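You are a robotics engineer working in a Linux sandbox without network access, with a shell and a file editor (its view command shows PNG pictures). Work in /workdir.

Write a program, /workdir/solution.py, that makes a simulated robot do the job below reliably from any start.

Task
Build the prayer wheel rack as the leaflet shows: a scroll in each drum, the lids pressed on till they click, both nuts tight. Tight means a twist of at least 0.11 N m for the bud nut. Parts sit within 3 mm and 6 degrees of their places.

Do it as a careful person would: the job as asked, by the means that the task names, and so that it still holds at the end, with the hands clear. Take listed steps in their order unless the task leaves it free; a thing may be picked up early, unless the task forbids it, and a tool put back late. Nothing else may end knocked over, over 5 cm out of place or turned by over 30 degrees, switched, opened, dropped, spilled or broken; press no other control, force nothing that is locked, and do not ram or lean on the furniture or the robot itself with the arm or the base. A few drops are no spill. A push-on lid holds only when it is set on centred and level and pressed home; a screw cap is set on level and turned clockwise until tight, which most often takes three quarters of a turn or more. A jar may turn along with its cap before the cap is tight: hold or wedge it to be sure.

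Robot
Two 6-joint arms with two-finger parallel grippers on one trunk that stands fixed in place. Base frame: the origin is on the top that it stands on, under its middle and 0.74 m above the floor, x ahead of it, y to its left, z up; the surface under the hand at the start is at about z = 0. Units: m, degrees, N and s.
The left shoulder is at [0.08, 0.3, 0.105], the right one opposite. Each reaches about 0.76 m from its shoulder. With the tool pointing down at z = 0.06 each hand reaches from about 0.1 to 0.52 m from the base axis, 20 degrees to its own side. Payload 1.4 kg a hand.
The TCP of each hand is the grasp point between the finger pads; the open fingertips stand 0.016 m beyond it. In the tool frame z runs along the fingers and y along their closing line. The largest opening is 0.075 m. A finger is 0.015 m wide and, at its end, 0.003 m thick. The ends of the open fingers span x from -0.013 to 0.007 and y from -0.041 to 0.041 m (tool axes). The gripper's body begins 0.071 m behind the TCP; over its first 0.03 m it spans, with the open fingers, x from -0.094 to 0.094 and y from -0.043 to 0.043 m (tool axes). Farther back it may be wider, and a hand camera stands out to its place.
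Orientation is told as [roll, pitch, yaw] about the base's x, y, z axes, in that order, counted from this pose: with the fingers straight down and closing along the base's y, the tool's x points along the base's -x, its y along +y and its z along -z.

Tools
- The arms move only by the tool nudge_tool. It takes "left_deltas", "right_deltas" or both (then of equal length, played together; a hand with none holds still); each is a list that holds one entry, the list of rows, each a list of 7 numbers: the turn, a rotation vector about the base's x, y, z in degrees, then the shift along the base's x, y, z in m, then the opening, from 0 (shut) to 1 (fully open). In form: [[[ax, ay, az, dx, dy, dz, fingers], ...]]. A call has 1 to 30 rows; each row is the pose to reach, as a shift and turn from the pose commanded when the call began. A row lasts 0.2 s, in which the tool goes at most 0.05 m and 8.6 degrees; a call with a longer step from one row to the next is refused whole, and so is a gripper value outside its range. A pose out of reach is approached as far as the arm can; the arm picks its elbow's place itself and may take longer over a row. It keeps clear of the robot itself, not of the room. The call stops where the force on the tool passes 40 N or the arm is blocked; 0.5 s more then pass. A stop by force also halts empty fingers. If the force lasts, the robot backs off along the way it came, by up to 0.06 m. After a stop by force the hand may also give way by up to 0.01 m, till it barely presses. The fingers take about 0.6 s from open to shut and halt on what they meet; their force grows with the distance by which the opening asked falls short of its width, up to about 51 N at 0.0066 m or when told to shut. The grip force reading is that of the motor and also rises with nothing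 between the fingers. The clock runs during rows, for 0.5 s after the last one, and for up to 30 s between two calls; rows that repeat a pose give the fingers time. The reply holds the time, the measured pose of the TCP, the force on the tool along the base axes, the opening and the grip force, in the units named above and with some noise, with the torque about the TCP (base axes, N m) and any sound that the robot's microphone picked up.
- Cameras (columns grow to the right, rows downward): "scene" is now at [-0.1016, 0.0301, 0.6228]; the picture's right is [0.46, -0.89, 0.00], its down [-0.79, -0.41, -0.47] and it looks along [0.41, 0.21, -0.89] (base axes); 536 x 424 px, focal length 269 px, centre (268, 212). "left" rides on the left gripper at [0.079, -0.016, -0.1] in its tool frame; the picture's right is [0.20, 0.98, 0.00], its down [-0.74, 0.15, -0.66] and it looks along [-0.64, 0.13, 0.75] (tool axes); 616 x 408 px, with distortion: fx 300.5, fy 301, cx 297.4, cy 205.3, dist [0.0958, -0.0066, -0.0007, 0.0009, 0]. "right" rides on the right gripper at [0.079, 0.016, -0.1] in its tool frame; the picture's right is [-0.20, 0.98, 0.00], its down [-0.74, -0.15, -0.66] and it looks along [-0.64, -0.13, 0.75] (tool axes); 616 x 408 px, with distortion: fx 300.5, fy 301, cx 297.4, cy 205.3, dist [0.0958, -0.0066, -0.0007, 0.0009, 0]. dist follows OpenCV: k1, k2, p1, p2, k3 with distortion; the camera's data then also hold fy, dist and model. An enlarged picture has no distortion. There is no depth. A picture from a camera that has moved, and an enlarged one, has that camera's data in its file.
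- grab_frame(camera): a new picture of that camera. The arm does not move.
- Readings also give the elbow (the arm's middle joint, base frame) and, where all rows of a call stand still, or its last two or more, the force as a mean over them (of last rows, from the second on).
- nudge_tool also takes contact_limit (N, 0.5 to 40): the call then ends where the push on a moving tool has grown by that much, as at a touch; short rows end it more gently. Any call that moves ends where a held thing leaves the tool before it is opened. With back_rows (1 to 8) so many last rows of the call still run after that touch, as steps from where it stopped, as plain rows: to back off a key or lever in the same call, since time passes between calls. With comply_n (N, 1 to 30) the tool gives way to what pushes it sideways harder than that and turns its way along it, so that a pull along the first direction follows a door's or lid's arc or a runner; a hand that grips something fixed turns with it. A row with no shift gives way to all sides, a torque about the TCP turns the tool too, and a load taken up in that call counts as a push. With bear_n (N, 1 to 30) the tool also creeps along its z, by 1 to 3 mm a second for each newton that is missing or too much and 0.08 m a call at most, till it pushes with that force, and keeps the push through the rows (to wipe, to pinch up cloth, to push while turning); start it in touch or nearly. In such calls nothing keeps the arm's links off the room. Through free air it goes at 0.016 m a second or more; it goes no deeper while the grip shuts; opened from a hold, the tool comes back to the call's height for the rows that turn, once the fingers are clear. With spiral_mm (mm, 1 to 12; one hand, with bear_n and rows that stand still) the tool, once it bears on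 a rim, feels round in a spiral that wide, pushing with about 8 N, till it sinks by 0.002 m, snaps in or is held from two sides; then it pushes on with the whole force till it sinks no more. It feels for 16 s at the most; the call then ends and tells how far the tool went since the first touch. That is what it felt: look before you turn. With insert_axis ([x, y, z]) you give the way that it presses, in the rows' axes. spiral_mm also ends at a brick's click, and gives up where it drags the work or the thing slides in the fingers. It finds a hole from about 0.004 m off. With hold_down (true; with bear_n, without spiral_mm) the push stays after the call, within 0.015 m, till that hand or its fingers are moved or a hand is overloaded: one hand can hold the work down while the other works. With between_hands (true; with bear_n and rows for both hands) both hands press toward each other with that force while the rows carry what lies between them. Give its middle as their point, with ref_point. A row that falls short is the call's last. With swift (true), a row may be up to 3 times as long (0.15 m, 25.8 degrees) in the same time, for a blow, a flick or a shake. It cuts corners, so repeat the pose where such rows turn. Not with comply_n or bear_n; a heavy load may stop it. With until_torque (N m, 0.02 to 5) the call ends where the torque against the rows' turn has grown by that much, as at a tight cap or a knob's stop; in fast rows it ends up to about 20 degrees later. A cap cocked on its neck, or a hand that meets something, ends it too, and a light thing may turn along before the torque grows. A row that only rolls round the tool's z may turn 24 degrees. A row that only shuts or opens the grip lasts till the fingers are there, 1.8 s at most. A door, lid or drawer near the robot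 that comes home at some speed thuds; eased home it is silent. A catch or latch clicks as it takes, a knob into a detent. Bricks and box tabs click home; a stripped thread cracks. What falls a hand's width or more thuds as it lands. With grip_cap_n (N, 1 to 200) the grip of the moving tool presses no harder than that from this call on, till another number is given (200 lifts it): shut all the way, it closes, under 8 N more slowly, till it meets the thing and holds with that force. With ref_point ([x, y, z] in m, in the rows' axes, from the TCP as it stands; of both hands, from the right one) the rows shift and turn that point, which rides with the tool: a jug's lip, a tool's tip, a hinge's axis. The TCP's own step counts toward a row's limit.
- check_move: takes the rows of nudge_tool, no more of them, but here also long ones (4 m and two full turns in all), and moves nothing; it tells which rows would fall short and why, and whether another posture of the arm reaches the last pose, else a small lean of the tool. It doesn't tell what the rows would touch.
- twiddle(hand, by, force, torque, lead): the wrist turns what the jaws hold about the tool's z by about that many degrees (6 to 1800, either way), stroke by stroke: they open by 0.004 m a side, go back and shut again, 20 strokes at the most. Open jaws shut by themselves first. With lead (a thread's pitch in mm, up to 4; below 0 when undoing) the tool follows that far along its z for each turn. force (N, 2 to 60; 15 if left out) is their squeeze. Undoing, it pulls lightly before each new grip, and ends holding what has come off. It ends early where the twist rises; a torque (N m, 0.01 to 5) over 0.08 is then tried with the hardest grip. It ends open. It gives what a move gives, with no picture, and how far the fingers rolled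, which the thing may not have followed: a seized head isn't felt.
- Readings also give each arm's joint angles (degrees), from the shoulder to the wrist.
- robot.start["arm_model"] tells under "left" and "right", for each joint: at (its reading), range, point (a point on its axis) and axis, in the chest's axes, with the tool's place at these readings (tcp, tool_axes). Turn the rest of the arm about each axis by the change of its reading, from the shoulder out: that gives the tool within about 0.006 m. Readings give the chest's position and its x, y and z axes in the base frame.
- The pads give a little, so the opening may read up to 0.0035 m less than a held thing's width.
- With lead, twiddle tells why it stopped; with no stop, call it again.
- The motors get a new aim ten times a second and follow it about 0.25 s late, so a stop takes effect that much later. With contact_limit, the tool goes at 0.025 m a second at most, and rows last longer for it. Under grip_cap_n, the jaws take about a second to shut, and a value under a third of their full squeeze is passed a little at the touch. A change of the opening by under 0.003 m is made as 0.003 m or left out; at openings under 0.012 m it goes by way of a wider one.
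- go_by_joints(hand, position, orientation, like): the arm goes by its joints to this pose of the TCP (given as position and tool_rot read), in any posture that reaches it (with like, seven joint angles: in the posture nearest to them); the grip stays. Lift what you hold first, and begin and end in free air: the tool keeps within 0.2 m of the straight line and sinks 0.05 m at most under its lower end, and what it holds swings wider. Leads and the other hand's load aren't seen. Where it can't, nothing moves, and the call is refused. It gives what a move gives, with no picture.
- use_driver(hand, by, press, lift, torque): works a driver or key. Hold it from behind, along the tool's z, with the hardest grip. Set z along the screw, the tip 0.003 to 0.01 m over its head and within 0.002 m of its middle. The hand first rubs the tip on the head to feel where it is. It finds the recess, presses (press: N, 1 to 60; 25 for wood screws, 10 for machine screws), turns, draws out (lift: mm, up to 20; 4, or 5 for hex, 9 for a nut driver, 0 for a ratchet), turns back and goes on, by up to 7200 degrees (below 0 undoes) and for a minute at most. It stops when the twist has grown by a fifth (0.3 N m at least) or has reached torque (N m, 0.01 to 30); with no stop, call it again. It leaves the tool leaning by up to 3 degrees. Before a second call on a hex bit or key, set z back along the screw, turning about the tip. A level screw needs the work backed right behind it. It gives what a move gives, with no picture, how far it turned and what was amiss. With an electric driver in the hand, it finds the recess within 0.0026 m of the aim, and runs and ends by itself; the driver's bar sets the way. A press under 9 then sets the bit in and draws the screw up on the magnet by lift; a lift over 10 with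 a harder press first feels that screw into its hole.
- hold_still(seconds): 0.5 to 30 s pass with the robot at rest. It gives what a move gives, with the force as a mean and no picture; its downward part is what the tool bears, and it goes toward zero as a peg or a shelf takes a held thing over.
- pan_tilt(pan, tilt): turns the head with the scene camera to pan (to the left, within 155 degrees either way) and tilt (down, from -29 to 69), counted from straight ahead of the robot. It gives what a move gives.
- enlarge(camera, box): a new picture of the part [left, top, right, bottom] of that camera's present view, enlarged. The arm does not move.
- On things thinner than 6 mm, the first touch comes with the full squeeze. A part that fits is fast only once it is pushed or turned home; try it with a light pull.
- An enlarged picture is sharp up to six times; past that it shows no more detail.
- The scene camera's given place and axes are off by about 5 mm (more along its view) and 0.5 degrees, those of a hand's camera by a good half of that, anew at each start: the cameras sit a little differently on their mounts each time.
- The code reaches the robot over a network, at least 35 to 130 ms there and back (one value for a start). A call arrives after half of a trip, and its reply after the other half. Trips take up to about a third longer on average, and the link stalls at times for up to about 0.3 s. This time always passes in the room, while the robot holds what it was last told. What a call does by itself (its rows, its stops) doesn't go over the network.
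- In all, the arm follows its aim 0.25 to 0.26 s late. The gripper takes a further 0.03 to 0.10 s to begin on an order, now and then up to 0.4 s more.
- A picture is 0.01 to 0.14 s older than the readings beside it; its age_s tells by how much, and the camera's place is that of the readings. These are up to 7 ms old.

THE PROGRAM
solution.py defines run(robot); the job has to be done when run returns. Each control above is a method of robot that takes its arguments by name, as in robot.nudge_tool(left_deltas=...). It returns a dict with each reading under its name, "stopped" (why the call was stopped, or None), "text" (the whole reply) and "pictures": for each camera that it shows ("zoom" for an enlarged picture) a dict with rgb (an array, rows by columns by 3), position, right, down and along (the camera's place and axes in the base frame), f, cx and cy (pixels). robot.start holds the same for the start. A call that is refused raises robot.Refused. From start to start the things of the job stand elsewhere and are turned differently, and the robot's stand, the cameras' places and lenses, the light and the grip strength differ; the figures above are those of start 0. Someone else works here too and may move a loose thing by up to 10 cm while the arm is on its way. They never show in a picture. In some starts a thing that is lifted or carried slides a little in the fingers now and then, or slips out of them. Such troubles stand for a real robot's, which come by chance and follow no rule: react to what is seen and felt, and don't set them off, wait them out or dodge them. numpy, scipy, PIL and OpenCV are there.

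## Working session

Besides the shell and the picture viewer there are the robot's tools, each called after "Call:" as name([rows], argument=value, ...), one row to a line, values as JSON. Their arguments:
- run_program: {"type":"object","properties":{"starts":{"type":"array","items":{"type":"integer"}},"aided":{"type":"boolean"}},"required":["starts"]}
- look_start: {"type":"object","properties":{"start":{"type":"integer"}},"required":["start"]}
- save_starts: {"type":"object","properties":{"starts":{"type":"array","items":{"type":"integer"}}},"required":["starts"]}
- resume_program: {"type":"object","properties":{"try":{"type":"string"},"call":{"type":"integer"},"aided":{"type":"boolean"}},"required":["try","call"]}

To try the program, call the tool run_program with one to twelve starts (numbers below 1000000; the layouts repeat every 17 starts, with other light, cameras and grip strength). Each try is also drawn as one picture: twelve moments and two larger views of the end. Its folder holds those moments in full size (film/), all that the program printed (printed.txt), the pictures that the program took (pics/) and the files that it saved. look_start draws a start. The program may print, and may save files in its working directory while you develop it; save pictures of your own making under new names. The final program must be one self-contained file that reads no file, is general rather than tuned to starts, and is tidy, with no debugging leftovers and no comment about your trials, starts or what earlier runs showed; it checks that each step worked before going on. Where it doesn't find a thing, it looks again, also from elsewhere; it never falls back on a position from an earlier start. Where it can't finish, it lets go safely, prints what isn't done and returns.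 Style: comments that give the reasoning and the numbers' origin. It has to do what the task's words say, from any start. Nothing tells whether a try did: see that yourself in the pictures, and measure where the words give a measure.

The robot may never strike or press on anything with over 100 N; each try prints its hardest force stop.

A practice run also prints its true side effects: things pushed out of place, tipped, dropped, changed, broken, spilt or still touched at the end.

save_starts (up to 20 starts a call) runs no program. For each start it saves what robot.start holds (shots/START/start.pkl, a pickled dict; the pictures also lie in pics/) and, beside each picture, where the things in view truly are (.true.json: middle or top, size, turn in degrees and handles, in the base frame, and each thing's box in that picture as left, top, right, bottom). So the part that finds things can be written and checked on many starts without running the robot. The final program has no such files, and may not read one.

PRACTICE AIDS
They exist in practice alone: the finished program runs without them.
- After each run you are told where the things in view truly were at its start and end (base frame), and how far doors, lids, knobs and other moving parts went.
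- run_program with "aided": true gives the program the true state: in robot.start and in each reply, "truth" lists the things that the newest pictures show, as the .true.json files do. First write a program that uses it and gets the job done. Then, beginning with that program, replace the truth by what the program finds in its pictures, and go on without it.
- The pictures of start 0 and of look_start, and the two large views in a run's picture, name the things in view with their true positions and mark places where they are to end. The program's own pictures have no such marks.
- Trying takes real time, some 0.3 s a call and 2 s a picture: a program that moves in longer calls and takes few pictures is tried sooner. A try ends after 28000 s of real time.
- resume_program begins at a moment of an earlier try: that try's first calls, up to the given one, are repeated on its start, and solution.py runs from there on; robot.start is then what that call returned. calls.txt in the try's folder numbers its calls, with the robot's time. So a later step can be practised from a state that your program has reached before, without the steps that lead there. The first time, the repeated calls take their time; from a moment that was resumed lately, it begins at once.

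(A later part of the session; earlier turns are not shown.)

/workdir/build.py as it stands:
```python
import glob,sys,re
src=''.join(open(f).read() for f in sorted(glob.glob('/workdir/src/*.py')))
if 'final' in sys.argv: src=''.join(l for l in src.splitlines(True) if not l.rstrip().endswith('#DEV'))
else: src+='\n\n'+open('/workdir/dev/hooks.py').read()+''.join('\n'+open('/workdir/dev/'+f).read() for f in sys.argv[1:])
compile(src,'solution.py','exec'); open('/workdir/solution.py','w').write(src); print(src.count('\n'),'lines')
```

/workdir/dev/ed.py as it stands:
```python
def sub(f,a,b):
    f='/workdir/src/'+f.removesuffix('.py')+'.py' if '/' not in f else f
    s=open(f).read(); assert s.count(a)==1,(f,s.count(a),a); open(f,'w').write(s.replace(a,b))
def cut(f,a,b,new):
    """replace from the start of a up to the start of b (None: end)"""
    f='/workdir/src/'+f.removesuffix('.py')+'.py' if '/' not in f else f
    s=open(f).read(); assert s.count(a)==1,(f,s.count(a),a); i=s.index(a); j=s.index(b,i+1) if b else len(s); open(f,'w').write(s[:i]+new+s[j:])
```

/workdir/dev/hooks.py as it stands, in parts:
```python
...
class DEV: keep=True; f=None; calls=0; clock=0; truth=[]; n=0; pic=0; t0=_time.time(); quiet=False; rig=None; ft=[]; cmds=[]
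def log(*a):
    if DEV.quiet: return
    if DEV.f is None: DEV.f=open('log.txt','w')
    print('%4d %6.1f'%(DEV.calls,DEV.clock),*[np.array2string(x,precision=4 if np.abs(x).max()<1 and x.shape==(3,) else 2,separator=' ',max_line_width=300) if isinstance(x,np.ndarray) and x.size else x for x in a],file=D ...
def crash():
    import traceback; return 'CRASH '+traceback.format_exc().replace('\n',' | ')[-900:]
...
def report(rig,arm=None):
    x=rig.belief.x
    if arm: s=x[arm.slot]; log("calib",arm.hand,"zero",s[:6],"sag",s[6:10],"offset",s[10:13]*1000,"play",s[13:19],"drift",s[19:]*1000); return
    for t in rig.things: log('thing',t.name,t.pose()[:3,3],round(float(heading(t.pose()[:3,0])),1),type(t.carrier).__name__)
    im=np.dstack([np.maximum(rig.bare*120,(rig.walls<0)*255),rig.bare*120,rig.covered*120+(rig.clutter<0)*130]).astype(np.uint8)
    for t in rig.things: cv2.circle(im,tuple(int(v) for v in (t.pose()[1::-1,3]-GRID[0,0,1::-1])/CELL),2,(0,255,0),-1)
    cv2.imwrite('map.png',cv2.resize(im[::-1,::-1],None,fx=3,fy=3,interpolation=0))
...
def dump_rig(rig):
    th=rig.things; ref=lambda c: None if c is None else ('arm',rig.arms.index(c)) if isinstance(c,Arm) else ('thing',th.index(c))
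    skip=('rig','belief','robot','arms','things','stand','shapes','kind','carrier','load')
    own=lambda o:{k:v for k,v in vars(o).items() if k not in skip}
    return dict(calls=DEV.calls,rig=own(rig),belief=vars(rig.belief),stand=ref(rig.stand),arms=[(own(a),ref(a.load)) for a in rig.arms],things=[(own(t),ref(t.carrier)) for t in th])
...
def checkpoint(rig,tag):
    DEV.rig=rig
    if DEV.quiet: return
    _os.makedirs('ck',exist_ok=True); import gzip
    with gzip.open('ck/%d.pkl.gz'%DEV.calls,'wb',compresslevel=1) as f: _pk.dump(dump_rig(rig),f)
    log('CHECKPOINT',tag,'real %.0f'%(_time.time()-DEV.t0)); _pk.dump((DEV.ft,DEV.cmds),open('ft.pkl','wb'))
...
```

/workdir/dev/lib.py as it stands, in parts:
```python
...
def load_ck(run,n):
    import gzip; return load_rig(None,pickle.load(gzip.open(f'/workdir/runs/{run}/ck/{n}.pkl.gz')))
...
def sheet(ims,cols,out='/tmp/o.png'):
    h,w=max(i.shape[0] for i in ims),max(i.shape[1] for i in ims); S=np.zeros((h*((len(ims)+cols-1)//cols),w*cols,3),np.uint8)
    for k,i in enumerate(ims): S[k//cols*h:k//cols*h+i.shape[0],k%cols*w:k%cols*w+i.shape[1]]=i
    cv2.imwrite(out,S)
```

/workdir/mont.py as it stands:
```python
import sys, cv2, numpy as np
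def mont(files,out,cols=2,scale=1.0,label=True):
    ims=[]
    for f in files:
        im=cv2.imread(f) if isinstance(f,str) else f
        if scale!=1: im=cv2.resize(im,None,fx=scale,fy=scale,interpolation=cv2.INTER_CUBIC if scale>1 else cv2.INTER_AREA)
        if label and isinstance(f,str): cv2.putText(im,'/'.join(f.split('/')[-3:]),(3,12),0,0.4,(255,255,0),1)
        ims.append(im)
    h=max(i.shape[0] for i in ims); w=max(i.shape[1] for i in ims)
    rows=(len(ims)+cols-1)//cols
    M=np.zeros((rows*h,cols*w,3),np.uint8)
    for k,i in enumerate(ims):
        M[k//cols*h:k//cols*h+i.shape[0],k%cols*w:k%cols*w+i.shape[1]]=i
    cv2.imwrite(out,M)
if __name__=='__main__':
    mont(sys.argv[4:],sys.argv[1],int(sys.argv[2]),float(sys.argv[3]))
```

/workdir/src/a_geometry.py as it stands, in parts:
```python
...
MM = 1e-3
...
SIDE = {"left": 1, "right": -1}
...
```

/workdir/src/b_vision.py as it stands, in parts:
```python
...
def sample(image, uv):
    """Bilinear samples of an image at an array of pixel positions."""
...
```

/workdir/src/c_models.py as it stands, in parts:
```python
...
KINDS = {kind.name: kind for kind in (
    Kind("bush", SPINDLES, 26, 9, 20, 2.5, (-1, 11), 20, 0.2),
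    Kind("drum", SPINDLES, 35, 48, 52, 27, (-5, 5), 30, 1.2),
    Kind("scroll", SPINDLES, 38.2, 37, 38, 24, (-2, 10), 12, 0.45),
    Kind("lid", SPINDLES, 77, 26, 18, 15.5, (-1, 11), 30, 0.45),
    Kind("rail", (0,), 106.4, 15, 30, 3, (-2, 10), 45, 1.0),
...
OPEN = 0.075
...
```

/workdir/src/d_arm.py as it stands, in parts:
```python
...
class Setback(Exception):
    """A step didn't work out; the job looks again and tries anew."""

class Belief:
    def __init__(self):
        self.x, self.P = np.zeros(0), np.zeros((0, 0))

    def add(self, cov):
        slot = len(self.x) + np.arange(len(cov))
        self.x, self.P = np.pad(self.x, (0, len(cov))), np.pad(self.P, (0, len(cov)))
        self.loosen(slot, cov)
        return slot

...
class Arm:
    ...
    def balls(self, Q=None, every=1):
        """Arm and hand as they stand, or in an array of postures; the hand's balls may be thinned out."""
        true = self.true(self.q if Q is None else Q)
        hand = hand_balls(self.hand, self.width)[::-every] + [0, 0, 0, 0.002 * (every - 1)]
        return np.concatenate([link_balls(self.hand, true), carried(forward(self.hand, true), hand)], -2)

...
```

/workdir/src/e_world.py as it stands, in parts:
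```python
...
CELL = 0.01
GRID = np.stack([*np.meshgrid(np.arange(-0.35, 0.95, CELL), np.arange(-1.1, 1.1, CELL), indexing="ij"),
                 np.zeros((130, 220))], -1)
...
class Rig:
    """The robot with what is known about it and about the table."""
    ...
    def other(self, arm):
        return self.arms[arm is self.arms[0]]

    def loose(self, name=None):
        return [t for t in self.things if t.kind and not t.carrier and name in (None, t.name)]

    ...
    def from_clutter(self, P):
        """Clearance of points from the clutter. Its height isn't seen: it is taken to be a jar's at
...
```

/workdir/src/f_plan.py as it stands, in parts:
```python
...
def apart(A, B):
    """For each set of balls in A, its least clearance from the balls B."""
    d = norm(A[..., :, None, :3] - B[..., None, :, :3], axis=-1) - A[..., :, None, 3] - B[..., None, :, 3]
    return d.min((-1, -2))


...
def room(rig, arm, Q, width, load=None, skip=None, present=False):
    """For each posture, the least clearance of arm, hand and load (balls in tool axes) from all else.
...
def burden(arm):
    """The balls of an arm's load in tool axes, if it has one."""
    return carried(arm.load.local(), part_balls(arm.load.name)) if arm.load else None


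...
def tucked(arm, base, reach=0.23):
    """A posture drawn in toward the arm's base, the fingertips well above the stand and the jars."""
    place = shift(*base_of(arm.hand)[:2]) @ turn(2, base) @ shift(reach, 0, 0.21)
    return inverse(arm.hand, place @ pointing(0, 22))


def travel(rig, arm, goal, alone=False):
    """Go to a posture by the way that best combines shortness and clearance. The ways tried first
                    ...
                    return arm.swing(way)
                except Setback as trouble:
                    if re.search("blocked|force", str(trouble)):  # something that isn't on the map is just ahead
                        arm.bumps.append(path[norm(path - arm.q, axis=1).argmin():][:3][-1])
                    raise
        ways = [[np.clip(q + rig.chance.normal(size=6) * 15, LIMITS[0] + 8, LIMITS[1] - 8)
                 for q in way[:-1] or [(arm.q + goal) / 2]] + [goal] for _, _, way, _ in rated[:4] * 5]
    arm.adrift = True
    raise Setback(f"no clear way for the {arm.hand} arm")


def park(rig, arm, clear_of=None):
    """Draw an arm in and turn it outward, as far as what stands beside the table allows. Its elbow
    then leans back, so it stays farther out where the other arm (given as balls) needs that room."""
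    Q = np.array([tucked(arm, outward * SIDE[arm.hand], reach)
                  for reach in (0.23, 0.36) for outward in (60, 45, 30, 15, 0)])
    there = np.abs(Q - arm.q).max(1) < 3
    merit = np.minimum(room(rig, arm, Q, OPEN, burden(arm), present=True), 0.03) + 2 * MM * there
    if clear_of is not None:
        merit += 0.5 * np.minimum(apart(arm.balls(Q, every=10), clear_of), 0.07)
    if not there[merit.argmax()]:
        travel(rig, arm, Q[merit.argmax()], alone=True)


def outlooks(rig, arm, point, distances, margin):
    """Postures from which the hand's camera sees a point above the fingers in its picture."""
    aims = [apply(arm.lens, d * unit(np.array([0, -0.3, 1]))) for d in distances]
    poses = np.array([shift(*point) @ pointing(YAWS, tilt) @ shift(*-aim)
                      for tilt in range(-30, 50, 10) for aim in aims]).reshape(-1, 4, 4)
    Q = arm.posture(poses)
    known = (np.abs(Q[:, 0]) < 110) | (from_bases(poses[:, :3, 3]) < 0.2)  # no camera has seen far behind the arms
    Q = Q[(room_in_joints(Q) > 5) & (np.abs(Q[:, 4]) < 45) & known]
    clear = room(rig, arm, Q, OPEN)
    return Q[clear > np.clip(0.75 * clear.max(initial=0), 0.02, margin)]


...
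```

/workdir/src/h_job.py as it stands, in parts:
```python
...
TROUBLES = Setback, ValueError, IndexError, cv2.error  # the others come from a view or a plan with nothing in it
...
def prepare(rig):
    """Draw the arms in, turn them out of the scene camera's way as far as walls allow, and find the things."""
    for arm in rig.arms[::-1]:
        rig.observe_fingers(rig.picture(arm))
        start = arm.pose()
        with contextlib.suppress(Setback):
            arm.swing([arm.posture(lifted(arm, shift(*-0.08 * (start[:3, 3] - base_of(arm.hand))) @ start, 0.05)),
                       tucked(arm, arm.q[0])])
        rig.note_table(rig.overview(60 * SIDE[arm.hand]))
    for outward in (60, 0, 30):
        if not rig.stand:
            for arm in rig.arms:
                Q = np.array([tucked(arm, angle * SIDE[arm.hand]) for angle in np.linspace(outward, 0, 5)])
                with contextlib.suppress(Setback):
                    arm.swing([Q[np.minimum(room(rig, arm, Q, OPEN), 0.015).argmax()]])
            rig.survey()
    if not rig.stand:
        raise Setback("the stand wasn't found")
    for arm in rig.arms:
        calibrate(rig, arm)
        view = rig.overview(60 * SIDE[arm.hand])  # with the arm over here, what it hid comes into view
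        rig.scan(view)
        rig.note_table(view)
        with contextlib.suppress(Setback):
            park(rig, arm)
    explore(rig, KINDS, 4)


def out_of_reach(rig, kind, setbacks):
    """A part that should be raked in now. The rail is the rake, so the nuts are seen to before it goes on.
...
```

View /workdir/runs/051_start2053/film.png

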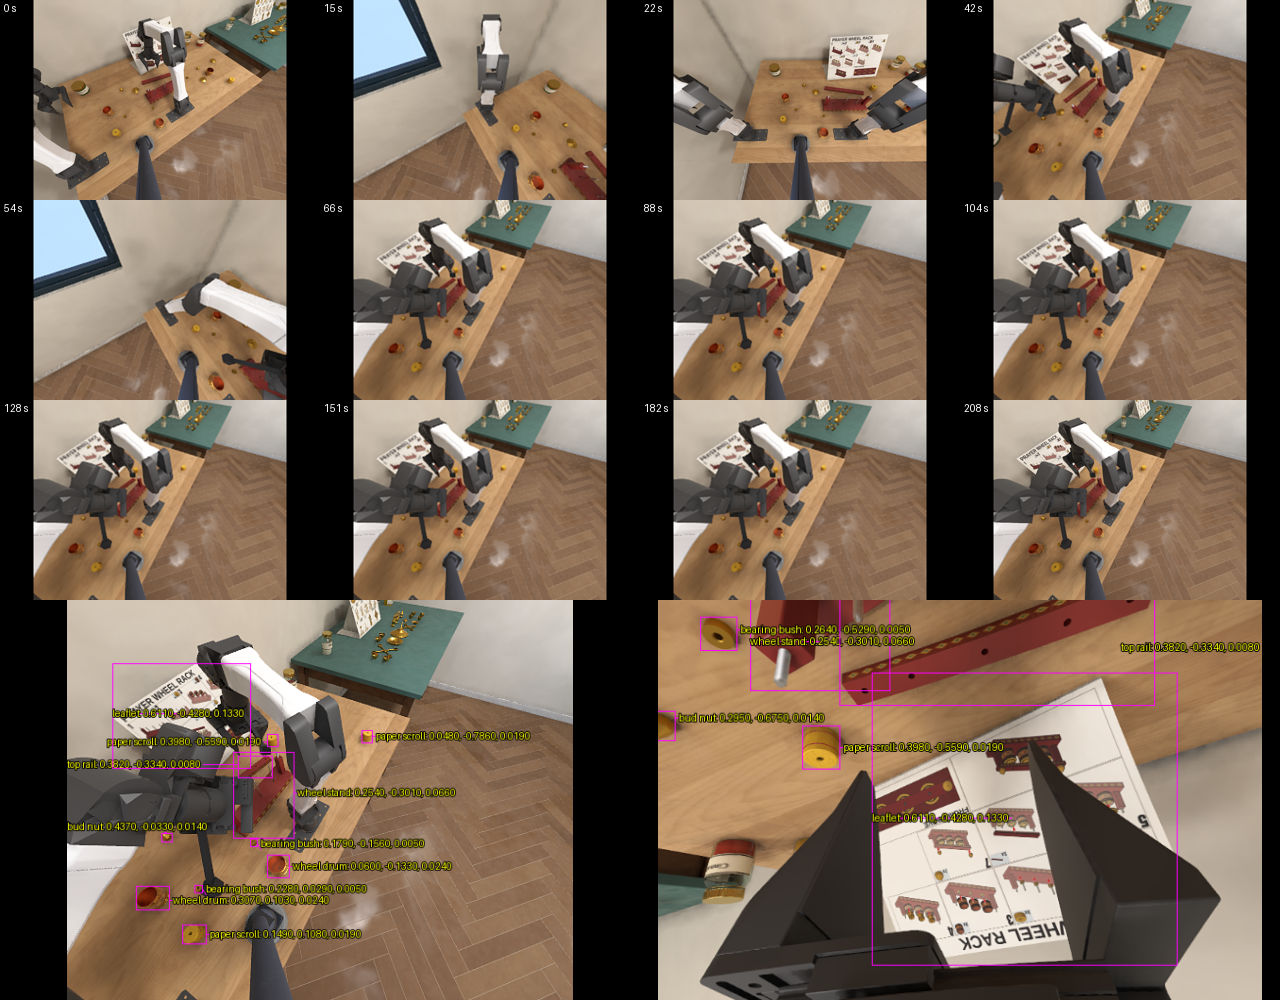

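```bash
cd /workdir; ls dev | tr '\n' ' '; cat > dev/x_prep.py <<'E'
_note=Rig.note_table
def _nt(self,view):
    import gzip
    _os.makedirs('maps',exist_ok=True); pic=dict(view.picture); pic['rgb']=cv2.imencode('.png',pic['rgb'])[1]
    if self.stand:
        with gzip.open('maps/%d.pkl.gz'%DEV.calls,'wb',compresslevel=1) as f: _pk.dump((pic,self.arms.index(view.arm) if view.arm else None,dump_rig(self)),f)
    _note(self,view)
    im=np.dstack([np.maximum(self.bare*120,(self.walls<0)*255),self.bare*120,self.covered*120+(self.clutter<0)*130]).astype(np.uint8)
    cv2.imwrite('maps/%d.png'%DEV.calls,cv2.resize(im[::-1,::-1],None,fx=3,fy=3,interpolation=0))
Rig.note_table=_nt
def run(robot):
    rig=Rig(robot); DEV.keep=False
    try: prepare(rig)
    except TROUBLES as e: log('SETBACK',e,crash()); print('setback',e)
    report(rig); checkpoint(rig,'end')
    out=[]
    for arm in rig.arms:
        Q=np.array([tucked(arm,o*SIDE[arm.hand],r) for r in (0.23,0.36) for o in (60,45,30,15,0)])
        out.append('%s q0 %.0f room %.3f park %.3f'%(arm.hand,arm.q[0],room(rig,arm,arm.q[None],OPEN,present=True)[0],room(rig,arm,Q,OPEN,present=True).max()))
    print(*out,{n:len(rig.loose(n)) for n in KINDS if len(rig.loose(n))!=len(KINDS[n].places)})
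E
python build.py x_prep.py
```

```text
__pycache__ cal.pkl calib.pkl calib2.pkl collect.py dims.py ed.py endpics.py fake.py feas_test.py fing.pkl hooks.py kin.py layouts.json lib.py lint.py o.png plan_test.py rake_test.py roll_test.py slides.py t1.py t10.py t11.py t12.py t120.py t121.py t122.py t13.py t14.py t15.py t16.py t17.py t18.py t19.py t2.py t20.py t21.py t22.py t23.py t24.py t25.py t26.py t27.py t3.py t30.py t31.py t32.py t33.py t34.py t35.py t36.py t37.py t4.py t40.py t41.py t42.py t5.py t50.py t51.py t52.py t6.py t60.py t61.py t62.py t7.py t70.py t71.py t72.py t73.py t74.py t75.py t76.py t8.py t80.py t81.py t82.py t83.py t84.py t9.py t90.py t91.py t92.py t93.py turn_test.py vis.py x_drum.py x_fall.py x_fric.py x_nut.py x_prep.py x_probe.py x_rake.py x_res.py x_sync.py x_tmp.py x_wig.py 2739 lines
```

Call:
run_program(starts=[2053,2070], aided=true)

```text
start 2053: the program ran to its end; ended at 73 s after 79 calls; force stops 0; side effects: none; picture: runs/052_start2053/film.png
truly, at the start (base frame, m): wheel stand middle [0.254, -0.301, 0.066], turned -90.0 degrees; bearing bush middle [0.228, 0.029, 0.005], turned 167.0 degrees; wheel drum middle [0.06, -0.133, 0.024], turned -175.0 degrees; paper scroll middle [0.149, 0.108, 0.019], turned -88.0 degrees; bearing bush middle [0.179, -0.156, 0.005], turned -152.0 degrees; wheel drum middle [0.307, 0.103, 0.024], turned 177.0 degrees; wheel drum middle [0.201, -0.706, 0.024], turned 10.0 degrees; paper scroll middle [0.048, -0.786, 0.019], turned 135.0 degrees; top rail middle [0.382, -0.334, 0.008], turned 79.0 degrees; drum lid middle [0.374, -0.12, 0.013], turned -164.0 degrees; drum lid middle [0.292, -0.858, 0.013], turned 74.0 degrees; drum lid middle [0.176, -0.621, 0.013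], turned 6.0 degrees; bud nut middle [0.437, -0.033, 0.014], turned -18.0 degrees; bud nut middle [0.295, -0.675, 0.014], turned 48.0 degrees; lid middle [0.585, 0.21, 0.065], turned -90.0 degrees; beeswax tin middle [0.585, 0.21, 0.035], turned -90.0 degrees
truly, at the end (base frame, m): wheel stand middle [0.254, -0.301, 0.066], turned -90.0 degrees; bearing bush middle [0.228, 0.029, 0.005], turned 167.0 degrees; wheel drum middle [0.06, -0.133, 0.024], turned -175.0 degrees; paper scroll middle [0.149, 0.108, 0.019], turned -88.0 degrees; bearing bush middle [0.179, -0.156, 0.005], turned -152.0 degrees; wheel drum middle [0.307, 0.103, 0.024], turned 177.0 degrees; paper scroll middle [0.398, -0.559, 0.019], turned -13.0 degrees; bearing bush middle [0.264, -0.529, 0.005], turned -91.0 degrees; wheel drum middle [0.201, -0.706, 0.024], turned 10.0 degrees; paper scroll middle [0.048, -0.786, 0.019], turned 135.0 degrees; top rail middle [0.382, -0.334, 0.008], turned 79.0 degrees; drum lid middle [0.374, -0.12, 0.013], turned -164.0 degrees; drum lid middle [0.176, -0.621, 0.013], turned 6.0 degrees; bud nut middle [0.437, -0.033, 0.014], turned -18.0 degrees; bud nut middle [0.295, -0.675, 0.014], turned 48.0 degrees; leaflet middle [0.611, -0.428, 0.133], turned -85.0 degrees
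left q0 -84 room 0.058 park -0.006 right q0 -15 room 0.055 park 0.099 {'drum': 2, 'lid': 1}

start 2070: the program ran to its end; ended at 78 s after 91 calls; force stops 0; side effects: none; picture: runs/052_start2070/film.png
truly, at the start (base frame, m): wheel stand middle [0.254, -0.301, 0.066], turned -90.0 degrees; bearing bush middle [0.228, 0.029, 0.005], turned 167.0 degrees; wheel drum middle [0.06, -0.133, 0.024], turned -175.0 degrees; paper scroll middle [0.149, 0.108, 0.019], turned -88.0 degrees; bearing bush middle [0.179, -0.156, 0.005], turned -152.0 degrees; wheel drum middle [0.307, 0.103, 0.024], turned 177.0 degrees; wheel drum middle [0.201, -0.706, 0.024], turned 10.0 degrees; paper scroll middle [0.048, -0.786, 0.019], turned 135.0 degrees; top rail middle [0.382, -0.334, 0.008], turned 79.0 degrees; drum lid middle [0.374, -0.12, 0.013], turned -164.0 degrees; drum lid middle [0.292, -0.858, 0.013], turned 74.0 degrees; drum lid middle [0.176, -0.621, 0.013], turned 6.0 degrees; bud nut middle [0.437, -0.033, 0.014], turned -18.0 degrees; bud nut middle [0.295, -0.675, 0.014], turned 48.0 degrees; lid middle [0.585, 0.21, 0.065], turned -90.0 degrees; beeswax tin middle [0.585, 0.21, 0.035], turned -90.0 degrees
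truly, at the end (base frame, m): wheel stand middle [0.254, -0.301, 0.066], turned -90.0 degrees; bearing bush middle [0.228, 0.029, 0.005], turned 167.0 degrees; wheel drum middle [0.06, -0.133, 0.024], turned -175.0 degrees; paper scroll middle [0.149, 0.108, 0.019], turned -88.0 degrees; bearing bush middle [0.179, -0.156, 0.005], turned -152.0 degrees; wheel drum middle [0.307, 0.103, 0.024], turned 177.0 degrees; paper scroll middle [0.398, -0.559, 0.019], turned -13.0 degrees; bearing bush middle [0.264, -0.529, 0.005], turned -91.0 degrees; wheel drum middle [0.201, -0.706, 0.024], turned 10.0 degrees; paper scroll middle [0.048, -0.786, 0.019], turned 135.0 degrees; top rail middle [0.382, -0.334, 0.008], turned 79.0 degrees; drum lid middle [0.374, -0.12, 0.013], turned -164.0 degrees; drum lid middle [0.292, -0.858, 0.013], turned 74.0 degrees; drum lid middle [0.176, -0.621, 0.013], turned 6.0 degrees; bud nut middle [0.437, -0.033, 0.014], turned -18.0 degrees; bud nut middle [0.295, -0.675, 0.014], turned 48.0 degrees
left q0 0 room -0.000 park 0.001 right q0 -60 room 0.076 park 0.119 {}
```

```bash
cd /workdir; cat > /tmp/t.py <<'E'
exec(open('/workdir/dev/lib.py').read())
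ims=[]
for run,n in(('052_start2053',79),('052_start2070',91)):
    rig=load_ck(run,n); arm=rig.arms[0]
    Q=np.array([tucked(arm,o,r) for r in (0.23,0.36) for o in (60,45,30,15,0,-20,-40)])
    print(run,room(rig,arm,Q,OPEN,present=True))
    B=arm.balls(Q[4]); d=rig.from_clutter(B[:,:3])-B[:,3]; k=d[6:].argmin()+6; print(k,B[k],d[k],[sample(im,(B[k:k+1,1::-1]-GRID[0,0,1::-1])/CELL) for im in(rig.clutter,rig.walls)])
    im=cv2.imread(f'/workdir/runs/{run}/map.png')
    for b in B[:13]:
        j,i=(b[1::-1]-GRID[0,0,1::-1])/CELL; cv2.circle(im,(int((219.5-j)*3),int((129.5-i)*3)),int(b[3]*300),(0,255,255),1)
    ims+=[im, cv2.imread(sorted(glob.glob(f'/workdir/runs/{run}/pics/*scene.png'),key=lambda f:int(os.path.basename(f).split('_')[0]))[3])]
sheet(ims,2)
E
OMP_NUM_THREADS=1 python /tmp/t.py
```

```text
052_start2053 [-0.173 -0.159 -0.146 -0.086 -0.007  0.035  0.027 -0.298 -0.279 -0.203 -0.117 -0.006  0.076  0.111]
146 [0.35  0.367 0.297 0.01 ] -0.006973201166838408 [array([0.003], dtype=float32), array([0.003], dtype=float32)]
052_start2070 [-0.147 -0.131 -0.115 -0.078  0.001  0.031  0.025 -0.27  -0.248 -0.203 -0.112  0.001  0.085  0.112]
146 [0.345 0.36  0.296 0.01 ] 0.000312499478459358 [array([0.01], dtype=float32), array([0.01], dtype=float32)]
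```

View /tmp/o.png

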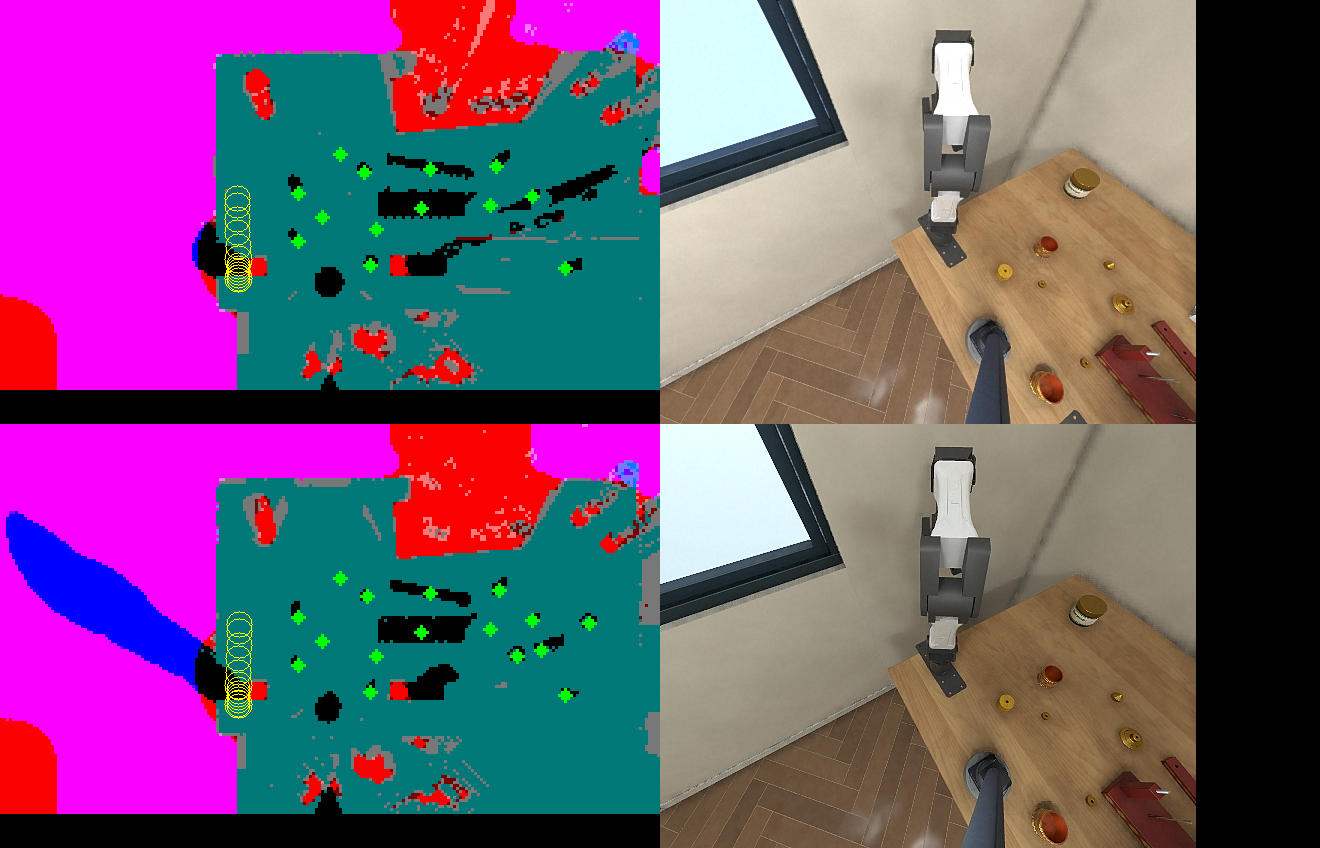

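```bash
cd /workdir; cat > /tmp/t.py <<'E'
exec(open('/workdir/dev/lib.py').read())
import re
runs={}
for d in sorted(glob.glob('/workdir/runs/04[0-8]_*/ck')):
    run=d.split('/')[-2]; L=int(run.split('start')[1])%17
    ns=sorted(int(f.split('.')[0]) for f in os.listdir(d))
    if len(ns)>30: runs.setdefault(L,[]).append((run,ns[len(ns)//2]))
for L in sorted(runs):
  for run,n in runs[L][-2:]:
    rig=load_ck(run,n); out=[]
    for arm in rig.arms:
        Q=np.array([tucked(arm,o*SIDE[arm.hand],r) for r in (0.23,0.36) for o in (60,45,30,15,0,-20)])
        out.append(' '.join('%4d'%x for x in np.clip(room(rig,arm,Q,OPEN)*1000,-99,99)))
    print('%2d'%L,run[:3],' | '.join(out))
E
OMP_NUM_THREADS=1 python /tmp/t.py
```

```text
 0 045   75   75   75   75   75   75   99   99   99   83   81   83 |   75   75   75   75   75   75   44   22   14   74   85   99
 1 045   75   75   75   75   75   75   64   99   99   99   77   76 |   75   75   75   75   75   75   86   86   97   99   99   85
 2 045  -99  -95  -43   32   65   56  -99  -99  -99   -1   99   99 |   71   72   73   74   74   74   99   99   70   70   70   72
 2 047  -99  -99  -42   33   63   54  -99  -99  -99   -1   99   99 |   71   72   72   73   73   73   99   99   70   70   70   72
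 3 047  -99  -82  -32   38   75   70  -99  -99  -99    2   99   99 |   75   75   75   75   75   75   99   99   99   96   91   98
 3 048  -99  -92  -34   37   75   69  -99  -99  -99    0   99   99 |   75   75   75   75   75   75   99   99   99   96   91   98
 4 046   17   57   52   71   65   56  -69  -73  -66  -51   30    8 |   75   75   75   75   75   75   99   99   99   99   99   99
 4 048   11   51   51   65   68   55  -77  -80  -81  -55   14   -4 |   75   75   75   75   75   75   99   99   99   99   99   99
 5 045   75   75   75   75   75   65   99   99   99   83   82   84 |   75   75   74   74   75   75   18    0    0   73   76   99
 6 045   74   75   75   75   75   75   99   99   72   71   71   73 |   72   63   66   66   75   74   60   -5   27   62   71   99
 7 044   75   75   75   75   75   75   70   99   99   97   72   73 |   75   75   75   75   75   75   77   77   99   99   99   77
 7 046   75   75   75   75   75   75   74   99   99   98   73   74 |   75   75   75   75   75   75   78   79   99   99   99   78
 8 046  -99  -31   35   26   13    0  -99  -86  -67  -41   18   99 |   75   75   75   75   75   75   99   99   99   99   99   99
 8 048  -32   29   43   26   12    2  -99  -77  -63  -43   17   99 |   75   75   75   75   75   75   99   99   99   99   99   99
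 9 047   75   75   75   75   75   75   76   99   99   99   79   97 |   72   74   75   75   75   74   67   69   99   99   99   99
 9 048   75   75   75   75   75   75   75   99   99   99   78   96 |   71   72   74   74   74   74   66   69   99   99   99   99
10 047   75   75   75   75   75   75   75   99   99   99   94   79 |   75   75   75   75   75   75   76   77   99   99   99   99
12 044   75   75   75   75   75   75   99   99   85   76   74   86 |   75   74   72   72   75   75   49    0    6   69   78   99
12 047   75   75   75   75   75   75   99   99   80   74   72   83 |   75   75   73   73   75   75   44   12    5   71   93   99
13 046  -99  -99  -99  -75    4   34  -99  -99  -99  -99    4   95 |   75   75   75   75   75   75   99   99   99   78   75   83
14 045   75   75   75   75   75   75   99   99   99   99   88   90 |   75   72   72   75   75   75   42   10   19   74   82   99
14 046   75   75   75   75   75   75   99   99   99   99   99   99 |   75   71   71   75   75   75   70   14   19   74   81   99
15 044   16   60   58   71   75   69  -78  -77  -75  -55    6   17 |   75   75   75   75   75   75   99   99   99   99   99   99
15 047    7   56   55   72   67   55  -79  -77  -70  -51   15   17 |   75   75   75   75   75   75   99   99   99   99   99   99
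16 046  -86  -10   41   32   27   19  -99  -74  -66  -42   15   99 |   75   75   75   75   75   75   99   99   99   99   99   42
16 048  -77   -6   44   36   31   24  -99  -77  -70  -45   13   99 |   75   75   75   75   75   75   99   99   99   99   99   99
```

```bash
cd /workdir; cat > /tmp/e.py <<'E'
import sys; sys.path.insert(0,'/workdir/dev')
from ed import *
sub('d_arm','''class Belief:
''','''class NoWay(Setback):
    """No clear way was found for an arm, which is still where it was."""


class Belief:
''')
sub('f_plan','''    raise Setback(f"no clear way for the {arm.hand} arm")''','''    raise NoWay(f"no clear way for the {arm.hand} arm")''')
cut('f_plan','''def park(rig, arm, clear_of=None):''','''def outlooks(''','''def park(rig, arm, clear_of=None):
    """Draw an arm in and turn it outward, as far as what stands beside the table allows; next to a
    wall that is a little inward. Its elbow then leans back, so it stays farther out where the other
    arm (given as balls) needs that room. Tells if there was a way."""
    Q = np.array([tucked(arm, outward * SIDE[arm.hand], reach)
                  for reach in (0.23, 0.36) for outward in (60, 45, 30, 15, 0, -20)])
    there, clear = np.abs(Q - arm.q).max(1) < 3, room(rig, arm, Q, OPEN, burden(arm), present=True)
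    merit = np.minimum(clear, 0.03) + np.where(there, 2 * MM, -0.1 * (clear < 3 * MM))
    if clear_of is not None:
        merit += 0.5 * np.minimum(apart(arm.balls(Q, every=10), clear_of), 0.07)
    for k in np.argsort(-merit, kind="stable")[:3]:
        with contextlib.suppress(NoWay):
            if not there[k]:
                travel(rig, arm, Q[k], alone=True)
            return True
    return False


''')
sub('h_job','''    try:
        park(rig, arm)
    except Setback:  # the other arm may have to make way first
        park(rig, rig.other(arm), arm.balls(every=10))
''','''    if not park(rig, arm):  # the other arm may have to make way first
        park(rig, rig.other(arm), arm.balls(every=10))
''')
E
python /tmp/e.py; python build.py x_prep.py; grep -n "park(" src/*.py | cut -c1-120; cat dev/plan_test.py | head -60
```

```text
2746 lines
src/f_plan.py:440:        park(rig, rig.other(arm), arm.balls(goal, every=10))
src/f_plan.py:472:def park(rig, arm, clear_of=None):
src/h_job.py:129:            park(rig, arm)
src/h_job.py:193:    if not park(rig, arm):  # the other arm may have to make way first
src/h_job.py:194:        park(rig, rig.other(arm), arm.balls(every=10))
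src/h_job.py:195:        park(rig, arm)
"""python dev/plan_test.py L [seed]: the whole job without pictures; the belief is the truth"""
import sys
exec(open('/workdir/dev/fake.py').read().split("if __name__")[0].replace("exec(compile(open('/workdir/solution.py').read(),'/workdir/solution.py','exec'))","exec(open('/workdir/dev/lib.py').read())"))
class Stub(Fake):
    def render(s,c,box=None): return s.S['pictures'][c]
    def fingers(s,h,w): s.w[h]=w if w>0 else WIDTH[0]
    def nudge_tool(s,**k):
        r=Fake.nudge_tool(s,**k); r['heard']='snap' if WIDTH[0]==KINDS['lid'].width else None; return r
WIDTH=[0]
def look(rig,arm,thing=None): return None
def examine(*a): return True
Rig.observe=lambda *a: True
Rig.picture=lambda *a: None
Rig.in_sight=lambda *a: False
Rig.survey=lambda *a: None
def explore(*a): pass
def truth_error(*a): pass
def checkpoint(*a): pass
_reach=reach_for
def reach_for(rig,arm,part,goal): WIDTH[0]=part.kind.width; _reach(rig,arm,part,goal)
def gauge(*a): pass
def inspect(rig,part): part.doubtful=False
def align(*a,**k): pass
def look_on_stand(*a): pass
LOADED=LOADED*0
def tighten(rig,nut):
    arm,hold,arc=choose_stroke(rig,nut); reach_for(rig,arm,nut,lambda height=0.0: shift(z=height)@nut.pose()@turn(2,arc[0])@hold); rig.finish(nut); rise(arm,0.05)
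def setup(L,seed):
    R=Stub(L+17*seed)
    for h in SIDE: R.off[h]*=0
    rig=Rig(R); rng=np.random.default_rng(seed*17+L)
    for a in rig.arms: rig.belief.x[a.slot]=rng.multivariate_normal(np.zeros(len(a.slot)),a.unknown)*0.7*bool(seed)
    for k,x,y,yaw in layout(L):
        t=Thing(rig.belief,k,shift(x,y)@turn(2,yaw),on_table(1)); rig.things.append(t)
        if k=='stand': rig.stand=t
    seen={}
    for f in glob.glob(f'/workdir/shots/{L}/pics/*.true.json'):
        for t in json.load(open(f))['things']:
            if t['name'] not in NAMES.values() and 'size' in t and 'centre' in t: seen[(t['name'],tuple(t['centre']))]=t
    for t in seen.values():
        if max(t['size'])<0.6: rig.covered|=Box((0,0,0),np.array(t['size'])/MM).distance(apply(inv(shift(*t['centre'][:2])@turn(2,t.get('yaw',0))),GRID))<0.005
    rig.bare=~rig.covered; rig.map_clutter()
    for k in KINDS:
        n=sum(t.name==k for t in rig.things)
        if n<len(KINDS[k].places):
            t=Thing(rig.belief,k,np.eye(4),on_table(1)); t.anchor=free_spots(rig,t)[0]; rig.things.append(t)
    for a in rig.arms: a.swing([tucked(a,a.q[0]),tucked(a,60*SIDE[a.hand])])
    return rig
if __name__=='__main__':
    L=int(sys.argv[1]); seed=int(sys.argv[2]) if sys.argv[2:] else 0
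    os.makedirs(f'/workdir/fake/p{L}_{seed}',exist_ok=True); os.chdir(f'/workdir/fake/p{L}_{seed}'); t0=time.time()
    rig=setup(L,seed); import io
    with contextlib.redirect_stdout(io.StringIO()) as out: build(rig); stow(rig)
    print(L,seed,'done',len(rig.done),'clock %.0f real %.0f'%(rig.robot.clock,time.time()-t0),out.getvalue().replace('\n',' | ')[:420],flush=True)
```

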